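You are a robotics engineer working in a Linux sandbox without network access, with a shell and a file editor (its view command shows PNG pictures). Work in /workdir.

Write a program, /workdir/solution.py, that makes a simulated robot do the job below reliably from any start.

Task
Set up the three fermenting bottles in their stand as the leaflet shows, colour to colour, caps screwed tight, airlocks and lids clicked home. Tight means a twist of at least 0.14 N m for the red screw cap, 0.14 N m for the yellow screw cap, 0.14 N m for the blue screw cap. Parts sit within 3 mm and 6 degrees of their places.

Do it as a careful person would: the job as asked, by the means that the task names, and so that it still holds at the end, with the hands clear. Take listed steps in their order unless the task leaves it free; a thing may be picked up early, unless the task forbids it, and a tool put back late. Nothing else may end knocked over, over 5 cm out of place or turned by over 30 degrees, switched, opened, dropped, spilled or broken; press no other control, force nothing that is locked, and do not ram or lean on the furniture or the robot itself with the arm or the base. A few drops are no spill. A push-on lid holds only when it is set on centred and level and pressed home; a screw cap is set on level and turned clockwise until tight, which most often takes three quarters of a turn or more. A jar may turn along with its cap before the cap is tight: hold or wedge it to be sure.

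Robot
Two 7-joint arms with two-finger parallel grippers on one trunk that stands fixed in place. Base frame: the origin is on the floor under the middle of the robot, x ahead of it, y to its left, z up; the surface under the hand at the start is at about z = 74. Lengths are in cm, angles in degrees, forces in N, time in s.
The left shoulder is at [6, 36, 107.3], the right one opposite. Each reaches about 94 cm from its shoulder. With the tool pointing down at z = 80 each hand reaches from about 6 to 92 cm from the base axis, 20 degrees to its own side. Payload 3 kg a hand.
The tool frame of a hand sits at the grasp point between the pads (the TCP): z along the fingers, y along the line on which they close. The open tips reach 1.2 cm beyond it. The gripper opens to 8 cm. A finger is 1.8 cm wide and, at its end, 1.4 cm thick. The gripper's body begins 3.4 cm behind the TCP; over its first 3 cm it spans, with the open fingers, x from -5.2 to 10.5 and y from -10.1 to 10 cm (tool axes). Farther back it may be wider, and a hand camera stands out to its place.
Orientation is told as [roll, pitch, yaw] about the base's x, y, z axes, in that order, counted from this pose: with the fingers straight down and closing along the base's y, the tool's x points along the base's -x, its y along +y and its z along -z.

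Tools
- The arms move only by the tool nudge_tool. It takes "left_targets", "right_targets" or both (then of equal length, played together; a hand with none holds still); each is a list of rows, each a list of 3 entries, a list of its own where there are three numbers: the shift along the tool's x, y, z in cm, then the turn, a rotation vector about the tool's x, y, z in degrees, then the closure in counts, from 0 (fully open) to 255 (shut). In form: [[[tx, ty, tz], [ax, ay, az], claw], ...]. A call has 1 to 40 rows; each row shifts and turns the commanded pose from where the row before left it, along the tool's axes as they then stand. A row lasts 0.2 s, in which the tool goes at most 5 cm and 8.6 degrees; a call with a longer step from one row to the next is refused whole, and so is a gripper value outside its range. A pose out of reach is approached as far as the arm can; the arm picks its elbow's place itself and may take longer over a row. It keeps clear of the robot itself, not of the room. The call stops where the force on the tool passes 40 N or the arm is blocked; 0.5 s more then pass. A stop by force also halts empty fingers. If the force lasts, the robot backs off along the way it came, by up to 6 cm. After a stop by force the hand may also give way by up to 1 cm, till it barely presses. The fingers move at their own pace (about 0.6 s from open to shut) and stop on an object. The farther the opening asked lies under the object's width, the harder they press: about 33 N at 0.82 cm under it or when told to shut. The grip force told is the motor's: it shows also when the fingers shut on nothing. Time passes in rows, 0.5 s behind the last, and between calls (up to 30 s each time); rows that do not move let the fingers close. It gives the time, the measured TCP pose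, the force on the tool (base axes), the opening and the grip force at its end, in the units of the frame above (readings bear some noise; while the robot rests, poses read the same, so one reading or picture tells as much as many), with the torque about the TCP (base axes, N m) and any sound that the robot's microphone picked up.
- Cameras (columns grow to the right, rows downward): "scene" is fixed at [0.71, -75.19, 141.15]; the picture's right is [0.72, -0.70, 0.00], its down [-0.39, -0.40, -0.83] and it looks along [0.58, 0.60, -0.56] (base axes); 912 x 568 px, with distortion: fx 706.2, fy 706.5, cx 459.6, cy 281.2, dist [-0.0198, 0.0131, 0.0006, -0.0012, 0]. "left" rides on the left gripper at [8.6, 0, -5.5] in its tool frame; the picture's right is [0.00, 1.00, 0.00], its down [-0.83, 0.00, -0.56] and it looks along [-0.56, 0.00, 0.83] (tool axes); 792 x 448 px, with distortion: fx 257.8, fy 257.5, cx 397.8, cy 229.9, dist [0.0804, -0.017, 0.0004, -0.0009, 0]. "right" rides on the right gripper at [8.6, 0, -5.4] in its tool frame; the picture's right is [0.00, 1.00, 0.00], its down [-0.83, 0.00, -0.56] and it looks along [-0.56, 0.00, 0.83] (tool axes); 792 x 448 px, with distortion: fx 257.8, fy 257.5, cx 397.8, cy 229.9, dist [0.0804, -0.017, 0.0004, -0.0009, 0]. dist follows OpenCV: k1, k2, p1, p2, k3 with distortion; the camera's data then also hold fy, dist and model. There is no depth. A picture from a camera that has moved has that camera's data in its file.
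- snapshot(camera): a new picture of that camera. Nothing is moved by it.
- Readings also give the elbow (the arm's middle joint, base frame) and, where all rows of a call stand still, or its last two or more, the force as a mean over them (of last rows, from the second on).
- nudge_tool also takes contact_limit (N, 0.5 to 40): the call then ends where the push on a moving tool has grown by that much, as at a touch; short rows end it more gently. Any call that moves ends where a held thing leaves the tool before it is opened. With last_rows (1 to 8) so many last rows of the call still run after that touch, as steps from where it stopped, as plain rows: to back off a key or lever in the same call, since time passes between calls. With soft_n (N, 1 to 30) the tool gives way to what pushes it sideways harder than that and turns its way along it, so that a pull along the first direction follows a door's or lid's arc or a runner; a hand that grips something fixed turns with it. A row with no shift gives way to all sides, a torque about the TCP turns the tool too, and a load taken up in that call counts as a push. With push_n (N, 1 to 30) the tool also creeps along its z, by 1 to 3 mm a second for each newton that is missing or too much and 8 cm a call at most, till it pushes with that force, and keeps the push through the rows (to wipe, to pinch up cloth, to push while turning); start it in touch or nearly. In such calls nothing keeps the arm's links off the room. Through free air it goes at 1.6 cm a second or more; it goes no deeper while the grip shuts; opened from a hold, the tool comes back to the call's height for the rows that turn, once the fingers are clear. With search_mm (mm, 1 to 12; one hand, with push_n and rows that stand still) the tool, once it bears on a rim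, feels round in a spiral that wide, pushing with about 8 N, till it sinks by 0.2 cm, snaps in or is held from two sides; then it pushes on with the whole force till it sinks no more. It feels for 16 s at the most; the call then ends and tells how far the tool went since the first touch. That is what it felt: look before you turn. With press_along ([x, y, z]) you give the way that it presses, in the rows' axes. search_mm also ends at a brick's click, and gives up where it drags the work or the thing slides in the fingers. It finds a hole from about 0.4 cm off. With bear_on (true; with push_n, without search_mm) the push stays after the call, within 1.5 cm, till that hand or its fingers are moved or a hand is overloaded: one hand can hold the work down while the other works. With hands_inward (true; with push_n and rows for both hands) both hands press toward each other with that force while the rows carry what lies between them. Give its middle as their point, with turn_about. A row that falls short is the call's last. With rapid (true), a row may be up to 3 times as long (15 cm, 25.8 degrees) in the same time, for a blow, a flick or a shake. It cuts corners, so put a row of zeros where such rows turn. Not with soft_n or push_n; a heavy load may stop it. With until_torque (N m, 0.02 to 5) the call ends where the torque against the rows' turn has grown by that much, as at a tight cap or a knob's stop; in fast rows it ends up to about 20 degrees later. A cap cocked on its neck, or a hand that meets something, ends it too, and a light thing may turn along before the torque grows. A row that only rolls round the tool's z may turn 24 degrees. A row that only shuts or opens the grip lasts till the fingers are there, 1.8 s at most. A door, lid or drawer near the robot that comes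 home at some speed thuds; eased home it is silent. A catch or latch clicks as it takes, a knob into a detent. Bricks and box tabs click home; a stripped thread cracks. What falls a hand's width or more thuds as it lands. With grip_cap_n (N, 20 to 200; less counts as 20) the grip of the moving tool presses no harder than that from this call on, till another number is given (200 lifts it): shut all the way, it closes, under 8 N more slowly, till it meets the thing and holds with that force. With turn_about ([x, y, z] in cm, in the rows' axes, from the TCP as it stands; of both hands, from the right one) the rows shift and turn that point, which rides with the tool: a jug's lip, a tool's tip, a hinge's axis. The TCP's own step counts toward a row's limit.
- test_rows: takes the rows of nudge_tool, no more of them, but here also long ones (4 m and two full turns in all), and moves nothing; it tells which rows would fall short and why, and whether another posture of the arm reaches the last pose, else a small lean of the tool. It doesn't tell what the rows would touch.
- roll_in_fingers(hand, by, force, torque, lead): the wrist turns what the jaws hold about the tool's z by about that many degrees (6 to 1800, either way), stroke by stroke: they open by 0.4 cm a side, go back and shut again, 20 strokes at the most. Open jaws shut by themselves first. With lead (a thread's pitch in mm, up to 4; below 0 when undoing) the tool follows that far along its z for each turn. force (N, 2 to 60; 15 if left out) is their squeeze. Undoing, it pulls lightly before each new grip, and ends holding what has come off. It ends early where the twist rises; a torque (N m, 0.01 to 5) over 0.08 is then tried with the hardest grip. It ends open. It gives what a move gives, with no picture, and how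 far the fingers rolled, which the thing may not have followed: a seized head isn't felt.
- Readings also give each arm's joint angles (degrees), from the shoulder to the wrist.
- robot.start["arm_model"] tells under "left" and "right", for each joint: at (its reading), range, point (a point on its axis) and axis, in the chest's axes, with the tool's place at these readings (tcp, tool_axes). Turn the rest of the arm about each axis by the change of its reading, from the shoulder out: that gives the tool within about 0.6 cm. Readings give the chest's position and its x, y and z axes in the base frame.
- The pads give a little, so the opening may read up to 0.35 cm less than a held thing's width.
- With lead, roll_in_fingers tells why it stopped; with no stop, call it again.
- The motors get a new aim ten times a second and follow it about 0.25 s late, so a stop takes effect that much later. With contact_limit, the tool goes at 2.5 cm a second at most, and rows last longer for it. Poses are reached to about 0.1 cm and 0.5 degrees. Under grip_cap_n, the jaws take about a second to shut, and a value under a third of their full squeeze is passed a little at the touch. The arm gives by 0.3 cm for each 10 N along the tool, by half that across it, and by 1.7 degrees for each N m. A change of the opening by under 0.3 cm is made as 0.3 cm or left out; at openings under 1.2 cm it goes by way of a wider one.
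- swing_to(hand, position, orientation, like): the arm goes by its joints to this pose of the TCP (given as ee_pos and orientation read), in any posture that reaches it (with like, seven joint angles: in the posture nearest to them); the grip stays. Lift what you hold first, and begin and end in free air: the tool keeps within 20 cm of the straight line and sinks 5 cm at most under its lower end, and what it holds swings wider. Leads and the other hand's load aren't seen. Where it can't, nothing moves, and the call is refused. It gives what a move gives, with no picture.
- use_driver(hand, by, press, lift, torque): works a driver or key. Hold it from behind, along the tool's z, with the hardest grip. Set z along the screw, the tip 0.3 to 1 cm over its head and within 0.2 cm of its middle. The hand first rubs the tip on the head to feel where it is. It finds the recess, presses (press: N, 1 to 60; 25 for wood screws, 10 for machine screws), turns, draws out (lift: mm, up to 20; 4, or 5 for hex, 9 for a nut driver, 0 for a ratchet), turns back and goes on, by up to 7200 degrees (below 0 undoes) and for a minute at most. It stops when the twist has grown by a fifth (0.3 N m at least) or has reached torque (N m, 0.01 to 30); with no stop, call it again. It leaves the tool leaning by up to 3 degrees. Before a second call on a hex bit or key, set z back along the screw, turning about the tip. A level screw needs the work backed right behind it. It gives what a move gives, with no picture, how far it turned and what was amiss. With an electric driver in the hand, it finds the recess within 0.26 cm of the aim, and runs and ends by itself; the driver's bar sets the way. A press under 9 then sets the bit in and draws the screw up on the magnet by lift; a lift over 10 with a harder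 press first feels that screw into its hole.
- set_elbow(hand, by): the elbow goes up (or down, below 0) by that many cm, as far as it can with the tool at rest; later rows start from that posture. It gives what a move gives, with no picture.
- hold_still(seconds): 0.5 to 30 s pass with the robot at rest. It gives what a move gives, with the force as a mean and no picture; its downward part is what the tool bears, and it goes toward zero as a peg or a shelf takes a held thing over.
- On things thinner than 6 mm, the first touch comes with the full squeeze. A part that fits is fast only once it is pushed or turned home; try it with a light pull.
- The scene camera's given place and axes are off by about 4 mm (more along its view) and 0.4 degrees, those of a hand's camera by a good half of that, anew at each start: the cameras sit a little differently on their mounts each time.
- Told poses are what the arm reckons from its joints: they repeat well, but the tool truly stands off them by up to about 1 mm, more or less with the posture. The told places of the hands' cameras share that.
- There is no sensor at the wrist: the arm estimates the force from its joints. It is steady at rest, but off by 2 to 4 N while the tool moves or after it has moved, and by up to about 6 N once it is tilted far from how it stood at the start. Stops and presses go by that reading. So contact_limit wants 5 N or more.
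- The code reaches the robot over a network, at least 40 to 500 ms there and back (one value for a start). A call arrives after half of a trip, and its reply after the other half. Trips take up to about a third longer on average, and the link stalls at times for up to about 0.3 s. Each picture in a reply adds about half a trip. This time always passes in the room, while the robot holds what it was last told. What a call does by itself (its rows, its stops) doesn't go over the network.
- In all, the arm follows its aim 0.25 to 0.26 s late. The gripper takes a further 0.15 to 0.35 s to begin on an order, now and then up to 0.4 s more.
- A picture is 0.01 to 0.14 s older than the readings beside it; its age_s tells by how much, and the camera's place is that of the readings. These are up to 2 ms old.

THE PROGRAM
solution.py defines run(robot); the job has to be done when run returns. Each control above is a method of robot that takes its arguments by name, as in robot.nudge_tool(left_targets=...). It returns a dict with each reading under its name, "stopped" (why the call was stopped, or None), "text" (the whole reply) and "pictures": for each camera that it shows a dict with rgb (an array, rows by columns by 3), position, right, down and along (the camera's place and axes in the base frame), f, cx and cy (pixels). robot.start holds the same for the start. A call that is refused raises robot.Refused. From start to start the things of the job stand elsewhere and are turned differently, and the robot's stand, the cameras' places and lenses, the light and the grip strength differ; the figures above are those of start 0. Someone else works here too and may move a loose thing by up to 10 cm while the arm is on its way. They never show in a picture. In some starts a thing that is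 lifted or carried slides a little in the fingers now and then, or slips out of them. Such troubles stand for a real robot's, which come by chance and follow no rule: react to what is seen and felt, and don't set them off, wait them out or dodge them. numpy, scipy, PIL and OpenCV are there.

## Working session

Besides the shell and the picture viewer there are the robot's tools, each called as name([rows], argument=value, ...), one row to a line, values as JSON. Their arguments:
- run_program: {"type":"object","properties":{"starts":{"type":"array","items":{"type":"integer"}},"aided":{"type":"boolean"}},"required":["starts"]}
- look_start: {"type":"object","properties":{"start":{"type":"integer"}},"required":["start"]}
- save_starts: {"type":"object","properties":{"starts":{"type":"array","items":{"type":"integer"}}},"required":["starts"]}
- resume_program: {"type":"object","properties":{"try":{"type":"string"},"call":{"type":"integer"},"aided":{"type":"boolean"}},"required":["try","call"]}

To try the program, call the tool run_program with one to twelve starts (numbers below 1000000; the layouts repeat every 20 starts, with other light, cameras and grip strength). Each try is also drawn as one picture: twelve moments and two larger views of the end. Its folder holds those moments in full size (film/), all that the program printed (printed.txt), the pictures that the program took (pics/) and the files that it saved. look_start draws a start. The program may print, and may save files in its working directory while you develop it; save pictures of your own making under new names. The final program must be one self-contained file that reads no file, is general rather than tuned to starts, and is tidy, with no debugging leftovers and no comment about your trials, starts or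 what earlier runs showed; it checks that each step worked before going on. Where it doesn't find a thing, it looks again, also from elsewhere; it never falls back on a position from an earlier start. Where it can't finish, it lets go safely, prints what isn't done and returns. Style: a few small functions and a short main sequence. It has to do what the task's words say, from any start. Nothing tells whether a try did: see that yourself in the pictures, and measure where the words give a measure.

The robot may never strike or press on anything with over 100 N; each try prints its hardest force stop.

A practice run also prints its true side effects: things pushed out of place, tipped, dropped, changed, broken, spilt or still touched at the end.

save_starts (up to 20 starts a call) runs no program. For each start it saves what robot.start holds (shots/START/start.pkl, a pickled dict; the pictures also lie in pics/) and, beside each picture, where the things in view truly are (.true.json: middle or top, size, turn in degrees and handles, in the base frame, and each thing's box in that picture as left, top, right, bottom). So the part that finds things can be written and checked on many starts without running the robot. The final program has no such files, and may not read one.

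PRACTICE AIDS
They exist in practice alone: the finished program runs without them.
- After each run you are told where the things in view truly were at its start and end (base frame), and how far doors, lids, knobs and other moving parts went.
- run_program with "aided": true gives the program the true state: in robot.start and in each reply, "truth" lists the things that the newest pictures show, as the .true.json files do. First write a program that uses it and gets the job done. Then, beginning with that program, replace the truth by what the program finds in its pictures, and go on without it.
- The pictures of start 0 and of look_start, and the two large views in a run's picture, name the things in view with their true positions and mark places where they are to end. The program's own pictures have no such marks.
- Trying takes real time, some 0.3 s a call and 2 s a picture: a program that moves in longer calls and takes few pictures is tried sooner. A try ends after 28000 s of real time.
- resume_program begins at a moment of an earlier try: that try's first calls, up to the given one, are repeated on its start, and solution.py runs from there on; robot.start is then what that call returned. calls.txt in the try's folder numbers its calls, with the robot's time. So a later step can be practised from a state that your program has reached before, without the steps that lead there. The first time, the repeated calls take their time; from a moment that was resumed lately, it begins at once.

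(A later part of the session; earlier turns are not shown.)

```bash
cd /workdir && ls && wc -l src/*.py && cat src/a_model.py src/b_see.py
```

```text
dev
pics
runs
shots
solution.py
src
start0
   99 src/a_model.py
  176 src/b_see.py
  133 src/c_fit.py
  148 src/d_world.py
  178 src/e_arm.py
  138 src/f_plan.py
  361 src/g_job.py
 1233 total
"""Sets up three fermenting bottles in their stand. Lengths in cm, angles in degrees, forces in N."""
from dataclasses import dataclass, field, replace

import cv2
import numpy as np
from scipy import ndimage
from scipy.spatial import cKDTree
from scipy.spatial.transform import Rotation

UP = np.array([0.0, 0.0, 1.0])
TABLE = 74.0
COLOURS = ("yellow", "red", "blue")  # the middle one first, while there is most room round it
STEPS = ("bottle", "ring", "cap", "airlock", "bell", "lid")

# ---------------------------------------------------------------- the parts and the hand

# A part is a pile of tubes about its axis: outer radius, inner radius, from, to, share of its colour.
TUBES = {
    "bottle": [(2.72, 0, -3.58, -0.08, 1), (2.71, 0, -3.59, -0.07, 0), (2.73, 0, -3.12, -0.62, 1)],
    "ring": [(2.2, 1.57, -0.4, 0.53, 1)],
    "cap": [(1.84, 0, -1.1, 0.68, 1), (0.9, 0.48, 0.68, 1.12, 0), (0.49, 0, 0.68, 0.69, 0)],
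    "airlock": [(1.5, 0, -1.19, 2.3, 0.9), (1.25, 0, 2.3, 2.35, 0.9), (1.52, 0, -0.43, 0.16, 1),
                (1.52, 0, 1.06, 1.08, 1), (0.4, 0, -3.02, 3.06, 0.8)],
    "bell": [(0.9, 0, 1.5, 1.53, 1), (0.9, 0, -1.47, 1.52, 1)],
    "lid": [(1.8, 0, -0.92, 1.02, 1)],
}
RADIUS = {"bottle": 2.7, "ring": 2.2, "cap": 1.85, "airlock": 1.5, "bell": 0.9, "lid": 1.8}
HALF = {"bottle": 6.3, "ring": 0.5, "cap": 1.15, "airlock": 3.05, "bell": 1.55, "lid": 1.0}
WIDTH = {"bottle": 3.0, "ring": 4.4, "cap": 3.65, "airlock": 3.0, "bell": 1.8, "lid": 3.6}  # where it is held
# Height of each mounted part's middle over the table.
SEAT = {"bottle": 7.3, "ring": 11.2, "cap": 13.4, "airlock": 15.8, "bell": 17.6, "lid": 18.6}
STAND_SIZE = np.array([25.0, 9.0, 3.0])
HOLE = {"red": -8.0, "yellow": 0.0, "blue": 8.0}
HOLE_RADIUS, STRIP_ASIDE = 2.78, -3.8


@dataclass(eq=False)
class Part:
    """A round part. Its axis points to the end that is on top once it is mounted."""
    kind: str
    colour: str
    centre: np.ndarray
    axis: np.ndarray
    score: float = 0.0

    def __str__(self):
        return f"{self.colour} {self.kind}"

    @property
    def lying(self):
        return abs(self.axis[2]) < 0.5


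def unit(v):
    return v / np.maximum(np.linalg.norm(v, axis=-1, keepdims=True), 1e-9)


def heading(yaw):
    a = np.radians(yaw)
    return np.stack([np.cos(a), np.sin(a), 0 * a], -1)


def azimuth(v):
    return np.degrees(np.arctan2(v[..., 1], v[..., 0]))


def turn(vector):
    return Rotation.from_rotvec(vector, degrees=True).as_matrix()


def across(axis):
    """Two unit vectors square to the axis and to each other."""
    u = unit(np.cross(axis, UP if abs(axis[2]) < 0.9 else [1.0, 0, 0]))
    return u, np.cross(axis, u)


def grid(*ranges):
    return np.stack(np.meshgrid(*ranges, indexing="ij"), -1)


def peak(values):
    return np.unravel_index(values.argmax(), values.shape)


def hand_balls(opening):
    """Balls (x, y, z, radius) that fill the hand, in the tool frame; the first ten are the fingers."""
    finger = [(0.7, 0.5, 0.8), (0.75, -0.4, 0.9), (1.2, -1.4, 1.0), (1.6, -2.3, 1.1), (1.7, -3.2, 1.1)]
    balls = [(0, s * (opening / 2 + y), z, r) for s in (-1, 1) for y, z, r in finger]
    balls += [(x, y, -4.7, 1.35) for x in (-0.9, 0.9) for y in np.linspace(-9, 9, 11)]
    balls += [(0, y, z, 2.6) for y in np.linspace(-7.8, 7.8, 7) for z in (-6.5, -9)]
    balls += [(-3.8, 0, -5.7, 1.9), (9.3, 0, -6.4, 2.3), (6.5, 0, -8.2, 1.5), (4, 0, -9, 1.5)]
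    balls += [(0, 0, z, 5.0) for z in (-13.5, -17, -21, -25)]
    balls += [(5, s * 5, -13, 2.8) for s in (-1, 1)]
    return np.array(balls, float)


HAND = len(hand_balls(0))


# ---------------------------------------------------------------- seeing

def ramp(x, low, high):
    return np.clip((x - low) / (high - low), 0, 1)


class Camera:
    """What is learnt about a hand camera: its white, its shift and turn on the mount, its arm's offset."""

    def __init__(self, picture):
        rgb = picture["rgb"]
        fingers = np.concatenate([rgb[-48:-8, 150:200], rgb[-48:-8, -192:-142]]).reshape(-1, 3)
        self.white = 2.05 * np.median(fingers, 0).astype(np.float32)
        self.fix, self.offset = np.zeros(6), np.zeros(3)


class View:
    """One picture, with a map of each part colour. balls are the fingers, in the base frame."""

    def __init__(self, picture, camera, balls):
        self.lens, self.camera, self.balls = picture, camera, balls
        self.told_axes = np.array([picture[k] for k in ("right", "down", "along")], float)
        self.rgb = cv2.GaussianBlur(picture["rgb"].astype(np.float32), (0, 0), 0.6) / camera.white
        r, g, b = np.log(self.rgb + 0.02).transpose(2, 0, 1)
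        warm, lemon, lit = r - g, g - b, ramp(self.rgb.max(2), 0.07, 0.16)
        grey, spot = abs(warm) + abs(lemon), cv2.GaussianBlur(b, (0, 0), 2.5) - cv2.GaussianBlur(b, (0, 0), 8)
        self.maps = {
            "red": ramp(warm - 0.8 * np.maximum(lemon, 0), 0.18, 0.62) * lit,
            "yellow": ramp(lemon - 1.1 * warm, 0.1, 0.54) * ramp(warm, 0, 0.08) * lit,
            "blue": ramp(-lemon, 0.02, 0.38) * lit,
            "white": ramp(grey, 0.45, 0.25) * ramp(spot, 0.03, 0.17) * lit,  # spots only: the table has glare
            "paper": ramp(grey, 0.42, 0.2) * ramp(self.rgb[..., 1], 0.15, 0.38),
        }

    @property
    def eye(self):
        return self.lens["position"] + self.camera.offset + self.camera.fix[:3] @ self.told_axes

    @property
    def axes(self):
        return turn(self.camera.fix[3:]).T @ self.told_axes

    def project(self, points):
        x, y, z = np.moveaxis((points - self.eye) @ self.axes.T, -1, 0)
        x, y = x / np.maximum(z, 0.1), y / np.maximum(z, 0.1)
        k1, k2, p1, p2, k3 = self.lens["dist"]
        r2 = np.minimum(x * x + y * y, 3.5)
        k = 1 + r2 * (k1 + r2 * (k2 + r2 * k3))
        u = x * k + 2 * p1 * x * y + p2 * (r2 + 2 * x * x)
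        v = y * k + 2 * p2 * x * y + p1 * (r2 + 2 * y * y)
        return np.stack([self.lens["f"] * u + self.lens["cx"], self.lens["fy"] * v + self.lens["cy"]], -1)

    def ray(self, pixel):
        k = self.lens
        matrix = np.array([[k["f"], 0, k["cx"]], [0, k["fy"], k["cy"]], [0, 0, 1]])
        x, y = cv2.undistortPoints(np.array([[pixel]], float), matrix, np.array(k["dist"], float))[0, 0]
        return np.array([x, y, 1]) @ self.axes

    def at_height(self, ray, z):
        return self.eye + ray * (z - self.eye[2]) / min(ray[2], -1e-3)

    def sample(self, image, points):
        """The image at a two-dimensional array of points."""
        return cv2.remap(image, self.project(points).astype(np.float32), None, cv2.INTER_LINEAR)

    def shows(self, points):
        """Which points are in the picture and not behind a finger."""
        pixels = self.project(points)
        inside = ((pixels > 3) & (pixels < np.array(self.rgb.shape[1::-1]) - 4)).all(-1)
        rays, balls = points - self.eye, self.balls[:, :3] - self.eye
        nearest = unit(rays) @ balls.T
        hit = (balls ** 2).sum(1) - nearest ** 2 < (self.balls[:, 3] + 0.15) ** 2
        return inside & ~(hit & (nearest < np.linalg.norm(rays, axis=-1)[..., None] + 0.5)).any(-1)

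    def blobs(self, colour):
        """Rays through the middles of the patches of a colour."""
        _, _, stats, middles = cv2.connectedComponentsWithStats((self.maps[colour] > 0.35).astype(np.uint8))
        return [self.ray(m) for m, s in zip(middles[1:], stats[1:]) if 25 < s[cv2.CC_STAT_AREA] < 12000]


def cast(parts, eye, rays):
    """How far each unit ray goes till it meets one of the parts, and the share of colour there."""
    depth, paint = np.full(rays.shape[:-1], np.inf), np.zeros(rays.shape[:-1], np.float32)
    for part in parts:
        start = eye - part.centre
        height, climb = start @ part.axis, rays @ part.axis + 1e-9
        slant = 1 - climb ** 2 + 1e-8
        middle = (height * climb - rays @ start) / slant
        miss = start @ start - height ** 2 - slant * middle ** 2
        for outer, inner, low, high, share in TUBES[part.kind]:
            body, bore = (np.sqrt(np.maximum(r * r - miss, 0) / slant) for r in (outer, inner))
            ends = np.sort([(low - height) / climb, (high - height) / climb], 0)
            enter = np.maximum(ends[0], middle - body)
            enter = np.where(abs(enter - middle) < bore, middle + bore, enter)
            hit = (enter < np.minimum(ends[1], middle + body)) & (enter < depth)
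            depth[hit], paint[hit] = enter[hit], share
    return depth, paint


def painted_middle(part):
    return part.centre + part.axis * np.mean(TUBES[part.kind][0][2:4])


def overlap(seen, paint, window):
    """For each shift, how well a painted shape and a colour map cover each other (0 to 1)."""
    both, found = cv2.matchTemplate(seen, paint, cv2.TM_CCORR), cv2.matchTemplate(seen ** 2, window, cv2.TM_CCORR)
    return both / (found + (paint ** 2).sum() - both + 1e-6)


def likeness(rgb, shape, window):
    """For each shift, how much a picture looks like a white shape on a darker ground (0 to 1)."""
    shape = cv2.GaussianBlur(shape, (0, 0), 0.8)
    alike = np.nan_to_num(cv2.matchTemplate(rgb.min(2), shape, cv2.TM_CCOEFF_NORMED, mask=window), posinf=0).clip(0, 1)
    pale = cv2.matchTemplate(ramp(rgb.min(2) / (rgb.max(2) + 0.05), 0.5, 0.7), shape, cv2.TM_CCORR) / (shape.sum() + 1e-6)
    return alike ** 3 * pale


def match(view, part, slack):
    """The part, slid level by up to slack to where its colour fits best; its score tells how well."""
    step, middle = 0.15, painted_middle(part)
    size, play = int((np.hypot(RADIUS[part.kind], min(HALF[part.kind], 3)) + 0.5) / step), int(slack / step)
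    axes = np.array(across(unit(middle - view.eye)))
    span = np.arange(-size - play, size + play + 1) * step
    points = middle + grid(span, span) @ axes
    inner = points[play:len(span) - play, play:len(span) - play]
    rays, visible = unit(inner - view.eye), view.shows(inner)
    depth, paint = cast([part], view.eye, rays)
    window = visible * cv2.dilate(np.float32(depth < np.inf), cv2.getStructuringElement(cv2.MORPH_ELLIPSE, (9, 9)))
    if part.colour == "white":
        top = paint * np.float32(ramp(view.eye[2] + depth.clip(max=1e3) * rays[..., 2] - middle[2], -0.2, 0))
        scores = np.maximum(*(likeness(view.sample(view.rgb, points), top + side * paint, window) for side in (0, 1)))
    else:
        levels = (0, 0.5) if part.kind in ("bottle", "airlock") else (0.4, 0.9)
        scores = overlap(ramp(view.sample(view.maps[part.colour], points), *levels), paint * visible, window)
    best = peak(scores)
    moved = view.at_height(middle + (np.array(best) - play) * step @ axes - view.eye, middle[2])
    return replace(part, centre=part.centre + moved - middle, score=float(scores[best]))


def resting(kind, colour, where, axis):
    """A part that rests on the table with its coloured piece over the given place."""
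    part = Part(kind, colour, np.zeros(3), axis)
    part.centre = np.append((where - painted_middle(part))[:2], TABLE + (RADIUS if part.lying else HALF)[kind])
    return part


def apart(a, b):
    return np.linalg.norm((a - b)[..., :2], axis=-1)


def confirm(views, part, slack=0.75):
    """The part as several views see it; near views count most, those that it is hidden from least."""
    fits = [match(v, part, slack) for v in views]
    scores = np.array([p.score for p in fits])
    weights = (0.1 + ramp(scores, 0.4, 0.7)) / [np.sum((v.eye - part.centre) ** 2) for v in views]
    centre = np.average([p.centre for p in fits], 0, weights * (scores + 0.01) ** 3)
    return replace(part, centre=centre, score=np.average(scores, 0, weights))


def candidates(views, kind, colour, axes, near):
    """All places that near accepts where such a part may rest, with the best of the given axes."""
    height = painted_middle(resting(kind, colour, np.zeros(3), axes[0]))[2]
    spots = [(v, v.at_height(ray, height)) for v in views for ray in v.blobs(colour)]
    rough = [match(v, resting(kind, colour, w, axes[0]), 2.4 if kind == "bottle" else 1.2) for v, w in spots if near(w)]
    tried, found = [], []
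    for guess in sorted(rough, key=lambda p: -p.score):
        where = painted_middle(guess)
        good = sorted((v for v in views if v.shows(where)), key=lambda v: np.linalg.norm(v.eye - where))
        if guess.score > 0.4 and good and all(apart(where, w) > 1.2 for w in tried):
            tried.append(where)
            if confirm(good, guess).score > 0.35:
                poses = [confirm(good[:3], resting(kind, colour, where, a), 1.0) for a in axes]
                found.append(confirm(good, max(poses, key=lambda p: p.score)))
    return sorted(found, key=lambda p: -p.score)
```

```bash
cd /workdir && cat src/c_fit.py src/d_world.py
```

```text
# ---------------------------------------------------------------- fitting outlines to edges

def circle(centre, axis, radius, spacing=0.3):
    """Points on a circle, and its direction at each."""
    u, v = across(axis)
    angle = np.linspace(0, 2 * np.pi, max(8, int(2 * np.pi * radius / spacing)), endpoint=False)[:, None]
    return centre + radius * (np.cos(angle) * u + np.sin(angle) * v), np.cos(angle) * v - np.sin(angle) * u


def line(start, end, spacing=0.3):
    """Points on a line, short of its ends, and its direction at each."""
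    shares = np.linspace(0, 1, max(2, int(np.linalg.norm(end - start) / spacing)) + 2)[1:-1, None]
    return start + shares * (end - start), np.tile(unit(end - start), (len(shares), 1))


def visible_edges(view, curves, hiders):
    points, directions = (np.vstack(side) for side in zip(*curves))
    rays = points - view.eye
    clear = cast(hiders, view.eye, unit(rays))[0] > np.linalg.norm(rays, axis=1) - 0.06
    keep = clear & view.shows(points)
    return points[keep], directions[keep]


def part_edges(view, parts, hiders=()):
    """The rims and side outlines of parts that a view shows."""
    curves = []
    for part in parts:
        towards = view.eye - part.centre
        towards -= part.axis * (towards @ part.axis)
        distance, towards = np.linalg.norm(towards), unit(towards)
        for outer, inner, low, high, _ in TUBES[part.kind]:
            ends = [part.centre + h * part.axis for h in (low, high)]
            curves += [circle(end, part.axis, r) for end in ends for r in (outer, inner) if r]
            if distance > outer:
                lean = outer / distance
                for side in (-1, 1):
                    out = lean * towards + side * np.sqrt(1 - lean ** 2) * np.cross(part.axis, towards)
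                    curves.append(line(*(end + (outer + 0.002) * out for end in ends), 0.2))
    return visible_edges(view, curves, [*parts, *hiders])


def nearest_edges(view, pixels, normals, reach):
    """How far along each normal the picture has an edge, and how clear that is (0 to 1)."""
    along = np.arange(-reach - 1, reach + 1.01, 0.5)
    strips = (pixels[:, None] + along[:, None] * normals[:, None]).astype(np.float32)
    profile = cv2.remap(view.rgb, strips, None, cv2.INTER_CUBIC, borderMode=cv2.BORDER_REPLICATE)
    slope = np.linalg.norm(profile[:, 2:] - profile[:, :-2], axis=2)
    before, here, after, along = slope[:, :-2], slope[:, 1:-1], slope[:, 2:], along[2:-2]
    peaks = here * ((here >= before) & (here > after))
    best = np.arange(len(pixels)), np.argmax(np.sqrt(peaks) * np.exp(-0.5 * (along / reach) ** 2), 1)
    between = 0.25 * (before - after) / np.minimum(before - 2 * here + after, -1e-6)
    return along[best[1]] + np.clip(between[best], -0.5, 0.5), ramp(peaks[best], 0.012, 0.04)


def fit_edges(views, edges, pivot, basis, spread, reaches):
    """Moves a rigid outline onto the pictures' edges.

    spread is how far off it may be: three shifts and three turns about pivot, in the rows of basis, and
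    with six more also the camera's fix. Returns the shift, the turn and the share of the outline found.
    """
    pairs = [(v, e) for v, e in zip(views, edges) if len(e[0])]
    spread, first_fix = np.array(spread, float), views[0].camera.fix
    x = np.zeros(len(spread))
    if not pairs:
        return np.zeros(3), np.eye(3), 0.0

    def pixels(x, step=0.0):
        views[0].camera.fix = first_fix + (x[6:] if len(x) > 6 else 0)
        turned = turn(x[3:6] @ basis).T
        return np.vstack([v.project((p + step * d - pivot) @ turned + pivot + x[:3] @ basis) for v, (p, d) in pairs])

    cuts = np.cumsum([len(e[0]) for _, e in pairs])[:-1]
    for reach in reaches:
        start = pixels(x)
        normals = unit(pixels(x, 0.02) - start)[:, ::-1] * [1, -1]
        found = [nearest_edges(v, p, n, reach) for (v, _), p, n in zip(pairs, np.split(start, cuts), np.split(normals, cuts))]
        miss, clear = np.hstack(found)
        slopes = np.array([((pixels(x + 1e-3 * e) - start) * normals).sum(1) / 1e-3 for e in np.eye(len(x))])
        for _ in range(4):
            weights = 0.25 * clear / (1 + (3 * miss / reach) ** 2)
            change = np.linalg.solve(slopes * weights @ slopes.T + np.diag(spread ** -2), slopes * weights @ miss - x / spread ** 2)
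            x, miss = x + change, miss - change @ slopes
    pixels(x)
    return x[:3] @ basis, turn(x[3:6] @ basis), float(np.mean(clear * (abs(miss) < 1)))


def refine(views, parts, spread, reaches=(4, 3, 2, 2), basis=np.eye(3), hiders=()):
    """The last of some rigidly joined parts, after fitting them all to the edges."""
    last = parts[-1]
    edges = [part_edges(v, parts, hiders) for v in views]
    shift, turned, found = fit_edges(views, edges, last.centre, basis, spread, reaches)
    return replace(last, centre=last.centre + shift, axis=turned @ last.axis, score=found)


@dataclass
class Stand:
    """The middle of the stand's top, and the heading from the red hole to the blue one."""
    top: np.ndarray
    yaw: float
    score: float = 0.0

    def at(self, along, aside=0.0):
        return self.top + np.multiply.outer(along, heading(self.yaw)) + np.multiply.outer(aside, heading(self.yaw + 90))

    def border(self, along, aside, length, width, lift=0.0):
        corners = self.at(along + length / 2 * np.array([-1, 1, 1, -1]), aside + width / 2 * np.array([-1, -1, 1, 1]))
        return [line(a + lift * UP, b + lift * UP, 0.5) for a, b in zip(corners, np.roll(corners, 1, 0))]

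    def refined(self, views, spread, reaches, hiders=()):
        curves = self.border(0, 0, *STAND_SIZE[:2])
        for along in HOLE.values():
            curves += [circle(self.at(along), UP, HOLE_RADIUS, 0.5), *self.border(along, STRIP_ASIDE, 6, 1, 0.05)]
        edges = [visible_edges(v, curves, hiders) for v in views]
        shift, turned, found = fit_edges(views, edges, self.top, np.eye(3), spread, reaches)
        return Stand(self.top + shift, self.yaw + azimuth(turned[:, 0]), found)


def find_stand(views):
    """The stand, by its row of red, yellow and blue strips; None where there is none."""
    def strips(stand):
        spots = {c: stand.at(HOLE[c] + np.linspace(-2.5, 2.5, 9), STRIP_ASIDE)[None] for c in COLOURS}
        return sum(min(v.sample(v.maps[c], spots[c]).mean() for c in COLOURS) for v in views)

    guesses = []
    for view in views:
        reds, blues = ([view.at_height(r, TABLE + STAND_SIZE[2]) for r in view.blobs(c)] for c in ("red", "blue"))
        for red, blue in ((r, b) for r in reds for b in blues if abs(apart(r, b) - 16) < 2):
            yaw = azimuth(blue - red)
            guesses.append(Stand((red + blue) / 2 - STRIP_ASIDE * heading(yaw + 90), yaw))
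    fits = [g.refined(views, [2, 2, 1e-3, 1e-3, 1e-3, 5], (6, 5, 4, 3)) for g in sorted(guesses, key=strips)[-5:]]
    return max((f for f in fits if strips(f) > 0.5), key=lambda f: f.score, default=None)


# ---------------------------------------------------------------- what is on the table

CELL = 0.5
FLOOR_PLAN = grid(np.arange(20, 105, CELL), np.arange(-100, 70, CELL), [TABLE])[:, :, 0]
LEAFLET_RISE, LEAFLET_DEPTH, WALL_GAP = 29.5, 10.0, 0.5


def backdrop(views, stand):
    """The feet of the leaflet and of the wall (two points each), from where the table gives way to white."""
    shown = np.array([v.shows(FLOOR_PLAN) for v in views])
    white = (shown * [v.sample(v.maps["paper"], FLOOR_PLAN) for v in views]).sum(0) / np.maximum(shown.sum(0), 1)
    rise = np.roll(white, -1, 0) - np.roll(white, 2, 0)
    xs, ys = FLOOR_PLAN[:, 0, 0], FLOOR_PLAN[0, :, 1]
    middle = np.searchsorted(ys, stand.top[1])
    tracks = xs[:, None] + np.linspace(-0.12, 0.12, 25)[:, None, None] * (ys - ys[middle])
    lines = ndimage.map_coordinates(rise, np.broadcast_arrays((tracks - xs[0]) / CELL, np.arange(len(ys))), order=1)
    right, left = (np.cumsum(half[..., :80] - 0.45, -1) for half in (lines[..., middle::-1], lines[..., middle:]))
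    front = peak(np.where(xs > stand.top[0], right.max(-1) + left.max(-1) - 0.5 * xs, -np.inf))
    back = peak(np.where(xs > xs[front[1]] + LEAFLET_DEPTH, lines.sum(-1), -np.inf))
    ends = [middle - right[front].argmax() - 1, middle + left[front].argmax() + 1]
    return [np.array([[track[i], ys[i], TABLE] for i in span])
            for track, span in ((tracks[front], ends), (tracks[back] + WALL_GAP, [0, -1]))]


def sheet(foot, top, spacing):
    """Points all over a four-sided sheet that is swept from the line foot by the vector top."""
    along, up = (np.linspace(0, 1, int(np.linalg.norm(v) / spacing) + 2) for v in (foot[1] - foot[0], top))
    return (foot[0] + grid(along, up) @ [foot[1] - foot[0], top]).reshape(-1, 3)


def agreement(views, points):
    """How well the views agree on the fine detail at a level array of points (0 to 1)."""
    total, squares, count = 0, 0, 0
    for view in views:
        shown = cv2.erode(view.shows(points).astype(np.float32), np.ones((7, 7)))
        flat = np.log(view.sample(view.rgb, points) + 0.03)
        detail = (flat - cv2.GaussianBlur(flat, (0, 0), 1.5)) * shown[..., None]
        detail /= np.sqrt(cv2.GaussianBlur((detail ** 2).sum(-1), (0, 0), 1.5) + 6e-4)[..., None]
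        total, squares, count = total + detail, squares + (detail ** 2).sum(-1), count + shown
    return cv2.GaussianBlur(((total ** 2).sum(-1) - squares) / np.maximum(count * (count - 1), 12), (0, 0), 1.5)


def relief(views):
    """Points on whatever stands on the table: where the views agree better than elsewhere on the same rays."""
    space = FLOOR_PLAN + np.arange(28)[:, None, None, None] * UP
    scores = np.array([agreement(views, level) for level in space])
    likely = (scores > 0.3) & (scores == scores.max(0))
    points, scores, beaten = space[likely], scores[likely], 0
    for view in views:
        shown, best = view.shows(points), np.zeros(view.rgb.shape[:2])
        columns, rows = view.project(points[shown]).astype(int).T
        np.maximum.at(best, (rows, columns), scores[shown])
        best = cv2.dilate(best, np.ones((3, 3)))
        beaten += np.bincount(np.flatnonzero(shown), best[rows, columns] > scores[shown] + 0.15, len(points))
    points = points[(beaten < 2) & (points[:, 2] > TABLE + 1) & (points[:, 2] < TABLE + 9)]  # higher ones are false matches
    squat = points * [1, 1, 0.25]
    return points[cKDTree(squat).query_ball_point(squat, 1.2, return_length=True) >= 18]


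def skin(part):
    """Points all over a part."""
    tubes = [(2.7, 0, -6.3, 1.6, 0), (1.7, 0, 1.6, 6.3, 0)] if part.kind == "bottle" else TUBES[part.kind]
    return np.vstack([circle(part.centre + h * part.axis, part.axis, outer, 0.6)[0]
                      for outer, _, low, high, _ in tubes for h in np.linspace(low, high, int(high - low) + 2)])


def resting_axes(kind, fallen):
    lying = list(heading(np.arange(0, 360, 20.0)))
    return lying if kind == "airlock" else [UP] + lying * (fallen and kind != "ring")


@dataclass
class World:
    """The stand, the loose and the mounted parts, all else that is in the hands' way, and spots on the table."""
    stand: Stand
    leaflet: np.ndarray = None
    wall: np.ndarray = None
    clutter: np.ndarray = None
    spots: np.ndarray = None
    loose: list = field(default_factory=list)
    stacks: dict = field(default_factory=lambda: {c: [] for c in COLOURS})

    def open_table(self, points):
        """Which points lie where a loose part can: before the wall, and beside the stand and the leaflet."""
        x, y = points[..., 0], points[..., 1]
        local = (points - self.stand.top) @ heading(self.stand.yaw + np.array([0, 90])).T
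        behind = (x > np.interp(y, *self.leaflet.T[1::-1]) - 0.5) & (y > self.leaflet[0, 1]) & (y < self.leaflet[1, 1])
        inside = (x > 20) & (x < self.wall[:, 0].max()) & (abs(y) < 95)
        return inside & ~behind & (abs(local) > STAND_SIZE[:2] / 2).any(-1)

    def find_parts(self, views, fallen=False):
        """Gives each part that is not mounted yet the place that suits it best, one part to a place."""
        wanted = [(k, "white" if k == "bell" else c) for c in COLOURS for k in STEPS[len(self.stacks[c]):]]
        offers = [p for k, c in sorted(set(wanted)) for p in candidates(views, k, c, resting_axes(k, fallen), self.open_table)]
        self.loose = []
        for part in sorted(offers, key=lambda p: 0.004 * max(0, apart(p.centre, self.stand.top) - 50) - p.score):
            free = all(apart(part.centre, p.centre) > 0.8 * (RADIUS[part.kind] + RADIUS[p.kind]) for p in self.loose)
            if part.score > 0.6 and free and (part.kind, part.colour) in wanted:
                wanted.remove((part.kind, part.colour))
                self.loose.append(part)

    def find_clutter(self, views):
        tops = relief(views)
        tops = tops[self.open_table(tops)]
        known = cKDTree(np.vstack([self.stand_points(), *map(skin, self.loose)])[:, :2])
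        tops = tops[known.query(tops[:, :2])[0] > 2]
        self.clutter = np.vstack([tops[tops[:, 2] - d > TABLE] - d * UP for d in np.arange(0, 9, 1.5)])

    def find_spots(self):
        """Places between the parts, which are sure to be on the table."""
        places = np.array([p.centre[:2] for p in self.loose] + [self.stand.top[:2]])
        middles = np.unique(4 * np.round((places + places[:, None]).reshape(-1, 2) / 8), axis=0)
        spots = np.insert(middles, 2, TABLE, axis=1)
        self.spots = spots[self.open_table(spots) & (spots[:, 0] > places[:, 0].min() + 3)]

    def stand_points(self):
        along, aside = grid(np.linspace(-12.5, 12.5, 41), np.linspace(-4.5, 4.5, 16)).reshape(-1, 2).T
        return np.vstack([self.stand.at(along, aside) - d * UP for d in (0, 1.5)])

    def obstacles(self, without=()):
        parts = [p for p in self.loose + sum(self.stacks.values(), []) if p not in without]
        slant, back = np.array([LEAFLET_DEPTH, 0, LEAFLET_RISE]), np.array([LEAFLET_DEPTH + 6, 0, 0])
        room = [sheet(self.leaflet, slant, 0.8), sheet(self.leaflet, back, 1.0), sheet(self.wall, 60 * UP, 1.0)]
        return cKDTree(np.vstack([*room, self.clutter, self.stand_points(), *map(skin, parts)]))

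    def seat(self, kind, colour):
        """Where a part belongs: on the axis of what is mounted already."""
        stack = self.stacks[colour]
        x, y, _ = stack[-1].centre if stack else self.stand.at(HOLE[colour])
        return Part(kind, "white" if kind == "bell" else colour, np.array([x, y, TABLE + SEAT[kind]]), UP)

    def loose_for(self, seat):
        parts = [p for p in self.loose if (p.kind, p.colour) == (seat.kind, seat.colour)]
        if not parts:
            raise Failed(f"the {seat} is not to be seen")
        return parts

    def stack_for(self, part):
        """The colour of the stack that a part is meant for."""
        return part.colour if part.colour in COLOURS else min(COLOURS, key=lambda c: len(self.stacks[c]))

    def ahead(self, kind):
        """The world as it will be once all parts of this kind are mounted, but with those still lying about too."""
        step = STEPS.index(kind)
        stacks = {c: [self.seat(k, c) for k in STEPS[:step + 1]] for c in COLOURS}
        return replace(self, stacks=stacks, loose=[p for p in self.loose if p.kind in STEPS[step:]])
```

```bash
cd /workdir && cat src/e_arm.py src/f_plan.py
```

```text
# ---------------------------------------------------------------- moving

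# A pose is [x, y, z, roll, pitch, yaw] of the TCP; its yaw counts on past a half turn, as the wrist does.

FAST, SLOW, CREEP = (4.5, 8.0), (1.2, 5.0), (0.4, 3.0)  # cm and degrees to a row
GIVE = 0.04  # cm that the tool falls behind its aim for each N that it presses


class Failed(Exception):
    """A step did not work."""


def frame(poses):
    """The tool's axes at poses, as columns."""
    turned = Rotation.from_euler("xyz", poses[..., 3:].reshape(-1, 3), degrees=True).as_matrix()
    return (turned * [-1, 1, -1]).reshape(*poses.shape[:-1], 3, 3)


def raised(poses, height):
    return poses + np.multiply.outer(height, [0, 0, 1, 0, 0, 0])


def spun(poses, clockwise):
    return poses - np.multiply.outer(clockwise, [0, 0, 0, 0, 0, 1])


def trail(poses, step, swing):
    """Poses from the first through all the others, at most step cm and swing degrees apart."""
    way = [poses[0]]
    for start, end in zip(poses, poses[1:]):
        count = max(np.linalg.norm((end - start).reshape(2, 3), axis=1) / [step, swing])
        way.extend(np.linspace(start, end, int(count) + 2)[1:])
    return np.array(way)


def carried(poses, points):
    """Where points of the tool frame are at poses."""
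    return poses[..., None, :3] + points @ np.swapaxes(frame(poses), -1, -2)


def in_tool(pose, part):
    return replace(part, centre=(part.centre - pose[:3]) @ frame(pose), axis=part.axis @ frame(pose))


def in_room(pose, part):
    return replace(part, centre=pose[:3] + frame(pose) @ part.centre, axis=frame(pose) @ part.axis)


def endwise(held):
    return abs(held.axis[1]) > 0.7


def span(held):
    """The opening at which the fingers hold a part."""
    return 2 * HALF[held.kind] if endwise(held) else WIDTH[held.kind]


class Arm:
    """One arm with its gripper and camera.

    aim is the commanded pose, held the part in the fingers (in the tool frame), shunned the poses that went wrong.
    """

    def __init__(self, robot, side):
        self.robot, self.side, self.sign = robot, side, 1 if side == "left" else -1
        self.shoulder = np.add(robot.start["chest position"], robot.start["arm_model"][side]["point"][0])
        self.camera = Camera(robot.start["pictures"][side])
        self.reply, self.claw, self.held, self.heard = robot.start, 0, None, ""
        self.aim, self.shunned = self.pose, []

    def read(self, name):
        return np.array(self.reply[f"{self.side}_{name}"], float)

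    @property
    def pose(self):
        pose = np.append(self.read("ee_pos") + self.camera.offset, self.read("orientation"))
        yaw = azimuth(pose[:3] - self.shoulder) + self.sign * self.read("joint angles")[6]
        return spun(pose, 360 * round((pose[5] - yaw) / 360))

    def rows(self, poses, pace):
        way = trail([self.aim, *poses], *pace)
        back = np.swapaxes(frame(way[:-1]), 1, 2)
        shifts = (back @ np.diff(way[:, :3], axis=0)[..., None])[..., 0]
        turns = Rotation.from_matrix(back @ frame(way[1:])).as_rotvec(degrees=True)
        return [[s, t, self.claw] for s, t in zip(shifts.tolist(), turns.tolist())]

    def can_follow(self, poses):
        answer = self.robot.test_rows(**{f"{self.side}_targets": self.rows(poses, (40, 60))})
        note_test(self, poses, answer)  # DBG
        return f"{self.side} hand would fall short" not in answer

    def move(self, pose, pace=SLOW, **options):
        """Sends the tool straight toward a pose; tells whether it was stopped on the way."""
        rows = self.rows([pose], pace)
        while rows:
            self.reply = self.robot.nudge_tool(**{f"{self.side}_targets": rows[:40]}, **options)
            self.heard += self.reply.get("heard", "")
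            rows = [] if self.reply["stopped"] else rows[40:]
        self.aim = self.pose if self.reply["stopped"] else pose
        show(self, pose, options)  # DBG
        if self.held and self.read("opening") < span(self.held) - 0.6:
            part, self.held = self.held, None
            raise Failed(f"the {part} slipped out of the fingers")
        return bool(self.reply["stopped"])

    def go(self, *poses, pace=SLOW):
        """Moves through free air, where the tool shows how far off the reckoned aim is."""
        for pose in poses:
            if abs(pose - self.aim).max() > 0.2:
                stopped, miss = self.move(pose, pace), self.pose - pose
                if stopped or np.linalg.norm(miss[:3]) > 1.5:
                    self.aim = self.pose
                    self.shunned.append(pose)
                    raise Failed(f"the {self.side} arm did not get where it was sent")
                self.aim = pose + miss * (1 if abs(miss).max() > 2 or abs(miss[:3]).max() > 0.2 else 0.3)

    def lower(self, pose):
        """Moves down to a pose, or until the tool rests on something; returns how far it stayed above."""
        for _ in range(5):
            before = self.pose[2]
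            if not self.move(pose, CREEP, contact_limit=6):
                break
            self.aim = raised(pose, self.pose[2] - pose[2])
            if before - self.pose[2] < 0.1:
                break
        return self.pose[2] - pose[2]

    def press(self, force, clockwise=0.0):
        """Sets the aim deeper or higher so that the tool bears down with about that force."""
        deeper = np.clip(GIVE * (force - self.read("wrist_force")[2]), -0.3, 0.6)
        if self.move(spun(raised(self.aim, -deeper), clockwise), (0.2, 8)):
            raise Failed(f"the {self.side} hand pressed too hard")

    def grip(self, width):
        self.claw = int(255 * (1 - min(width, 8) / 8))
        self.move(self.aim)

    def release(self, width):
        """Takes the push off, then opens the fingers."""
        if np.linalg.norm((self.pose - self.aim)[:3]) > 0.15:
            self.move(self.pose)
        self.held = None
        self.grip(width)

    def look(self):
        picture = self.robot.snapshot(camera=self.side)["pictures"][self.side]
        fingers = hand_balls(self.read("opening"))[:10]
        fingers[:, :3] = carried(self.pose, fingers[:, :3])
        keep(self, picture, fingers)  # DBG
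        return View(picture, self.camera, fingers)

    def balls(self):
        """Balls that fill the hand and what it holds."""
        hand, held = hand_balls(self.read("opening")), self.held
        if held is None:
            return hand
        radius, half = RADIUS[held.kind], HALF[held.kind]
        heights = np.linspace(-1, 1, int(2 * half / radius) + 1) * max(half - 0.7 * radius, 0)
        return np.vstack([hand, [[*(held.centre + h * held.axis), radius] for h in heights]])

    def twist(self, poses):
        """How far the last joint stands from the middle of its range."""
        return poses[..., 5] - azimuth(poses[..., :3] - self.shoulder) + 45 * self.sign

    def wound(self, poses):
        """The same poses, with their yaws counted as the wrist can take them."""
        return spun(poses, 360 * np.round(self.twist(poses) / 360))

    def strain(self, poses):
        """A cost that rises toward the ends of the arm's reach and of its last joint's range, and near shunned poses."""
        fingers = frame(poses)[..., 2]
        flange = poses[..., :3] - 20.7 * fingers - self.shoulder
        reach = np.linalg.norm(flange - 8.8 * unit(np.cross(fingers, np.cross(UP, flange))), axis=-1)
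        margins = np.array([(72 - reach) / 1.2, (reach - 16) / 3, (164 - abs(self.twist(poses))) / 10])
        again = sum((abs(poses - pose) < [5, 5, 20, 9, 9, 35]).all(-1) for pose in self.shunned)
        return 4 * np.exp(-margins.clip(-9)).sum(0) + 1.5 * again


# ---------------------------------------------------------------- planning

# Where a part is held: how far up its axis, and how far beyond the TCP that point lies.
HOLD = {"bottle": (5.0, 0), "ring": (0.15, 0.8), "cap": (-0.1, 0.5), "airlock": (0.7, 0), "bell": (1.05, 0.6), "lid": (0.05, 0.5)}
PLAY, ROOMY = 1.2, 2.3  # how much wider than a part the fingers open, on the table and at the stand
HOVER = 6.0
EASY, AWKWARD, TOO_DEAR = 2.0, 3.5, 9.0
YAWS, PITCHES = np.arange(0, 360, 10.0), (-36, -26, -20, -12, 0, 12, 20, 28, 36, 46)


def clearance(obstacles, poses, balls):
    """For each pose, how near the balls, carried to it, come to anything."""
    points = carried(poses, balls[:, :3])
    gaps = obstacles.query(points, distance_upper_bound=10)[0]
    gaps[..., 10:HAND] = np.minimum(gaps, points[..., 2] - TABLE)[..., 10:HAND]
    return (gaps - balls[:, 3]).min(-1)


def ranked(arm, obstacles, poses, opening):
    """(cost, pose) for coming down on each of the poses with the fingers at that opening, the cheapest first."""
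    poses = arm.wound(poses)
    costs = arm.strain(poses) + 0.002 * abs(arm.twist(poses)) + 0.012 * abs(poses[:, 4])
    poses, costs = poses[costs < TOO_DEAR], costs[costs < TOO_DEAR]
    if len(poses):
        descents = raised(poses[:, None], np.linspace(0, HOVER, 3))
        costs += 6 * np.exp(-clearance(obstacles, descents, hand_balls(opening)).min(1) / 0.6)
    return [(costs[i], poses[i]) for i in costs.argsort() if costs[i] < TOO_DEAR]


def posed(pitch, yaws):
    return grid([0.0], [0], [0], [0], [pitch], yaws).reshape(-1, 6)


def grasps(part, pitch, yaws):
    """Poses at which the fingers hold a part, with their tips clear of the table."""
    poses = posed(pitch, yaws)
    height, depth = (0, 0) if endwise(in_tool(poses[0], part)) else HOLD[part.kind]
    poses[:, :3] = part.centre + height * part.axis - depth * frame(poses)[..., 2]
    lowest = 1.2 * np.cos(np.radians(pitch)) + 0.9 * abs(np.sin(np.radians(pitch)))
    poses[:, 2] = np.maximum(poses[:, 2], TABLE + 0.2 + lowest)
    return poses


def ways_to_grasp(arms, world, part):
    """(cost, arm, ranked grasps) for each way in which the part can sit in the fingers, the cheapest first."""
    obstacles, found = world.obstacles([part]), []
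    sides = range(0, 360, 180 if part.kind == "bottle" else 90)
    for yaws in [[azimuth(part.axis) + side] for side in sides] if part.lying else [YAWS]:
        for poses in (grasps(part, pitch, yaws) for pitch in PITCHES):
            held = in_tool(poses[0], part)
            found += [(picks[0][0] + endwise(held), arm, picks) for arm in arms
                      if (picks := ranked(arm, obstacles, poses, span(held) + PLAY))]
    return sorted(found, key=lambda way: way[0])


def upright_pitch(held):
    return np.degrees(np.arctan2(held.axis[0], -held.axis[2]))


def settings(held, centre, pitch, yaws):
    """Poses that bring a held part's middle to a place."""
    poses = posed(pitch, yaws)
    poses[:, :3] = centre - frame(poses) @ held.centre
    return poses


def ways_to_seat(arm, obstacles, held, seat):
    if endwise(held) or abs(upright_pitch(held)) > 80:
        return []
    return ranked(arm, obstacles, settings(held, seat.centre, upright_pitch(held), YAWS), span(held) + ROOMY)


def plans(arms, world, part, colour):
    """(cost, arm, ranked grasps, ranked poses on the seat) for mounting a part in one go, the cheapest first."""
    obstacles, seat, found = world.obstacles(world.stacks[colour]), world.seat(part.kind, colour), []
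    for cost, arm, picks in ways_to_grasp(arms, world, part):
        if len(found) < 6 and (puts := ways_to_seat(arm, obstacles, in_tool(picks[0][1], part), seat)):
            found.append((cost + puts[0][0], arm, picks, puts))
    return sorted(found, key=lambda plan: plan[0])


def cheapest(options):
    return options[0][0] if options else TOO_DEAR


def resting_pitch(held):
    """The pitch at which the held part can be put on the table: upright where that is possible."""
    pitch = upright_pitch(held)
    if endwise(held):
        return 0.0
    return pitch if abs(pitch) < 55 and held.kind != "airlock" else pitch - np.copysign(90, pitch)


def ways_to_put_aside(arms, arm, world):
    """Ranked poses that put the held part on free table, from where it is easy to mount."""
    held, pitch, obstacles, found = arm.held, resting_pitch(arm.held), world.obstacles(), []
    later, part, colour = world.ahead(held.kind), in_room(posed(pitch, [0])[0], held), world.stack_for(held)
    room = obstacles.query(world.spots + 2 * UP)[0].clip(max=8) - 0.03 * apart(world.spots, world.stand.top)
    for spot in world.spots[np.argsort(-room)[:12]]:
        poses = settings(held, spot + UP * (RADIUS if part.lying else HALF)[held.kind], pitch, YAWS[::3])
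        for cost, pose in ranked(arm, obstacles, poses, span(held) + PLAY)[:8 if part.lying else 1]:
            found.append((cost + cheapest(plans(arms, later, in_room(pose, held), colour)), pose))
        found.sort(key=lambda way: way[0])
        if cheapest(found) < EASY:
            break
    return found


def longest_stroke(arm, world, cap):
    """The longest clockwise turn that the hand can make on a cap: its degrees and its first pose."""
    free = ranked(arm, world.obstacles(world.stacks[cap.colour]), grasps(cap, 0, YAWS), WIDTH["cap"] + ROOMY)
    poses = sorted((pose for cost, pose in free if cost < EASY), key=lambda pose: pose[5])
    runs = np.split(np.reshape(poses, (-1, 6)), np.flatnonzero(np.diff([pose[5] for pose in poses]) > 11) + 1)
    run = max(runs, key=len)
    return (run[-1, 5] - run[0, 5], run[-1]) if len(run) else (0, None)


def routes(arm, obstacles, goal):
    """Ways to a pose, up, across and down, perhaps drawn back on the way; the safest first."""
    ways, balls = [], arm.balls()
    for height, farthest in grid([99, 104, 109], [100, 70, 60, 50, 40]).reshape(-1, 2):
        corners = np.array([arm.aim, goal])
        corners[:, 0], corners[:, 2] = corners[:, 0].clip(max=farthest), corners[:, 2].clip(min=height)
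        way = trail([arm.aim, *corners, goal], 2.5, 12)
        cost = 6 * np.exp(-clearance(obstacles, way, balls) / 1.2).sum() + arm.strain(way).max() + 0.02 * len(way)
        ways.append((cost, [*corners, goal]))
    return [way for _, way in sorted(ways, key=lambda way: way[0])]


def reachable(arm, choices):
    """The cheapest of the ranked poses that the arm confirms it can come down on, or None."""
    for _, pose in choices[:1] + choices[1:12:2]:
        corners = np.array([arm.aim, pose])
        corners[:, 0], corners[:, 2] = corners[:, 0].clip(max=60), corners[:, 2].clip(min=104)
        if arm.can_follow([*corners, raised(pose, HOVER), pose]):
            return pose
```

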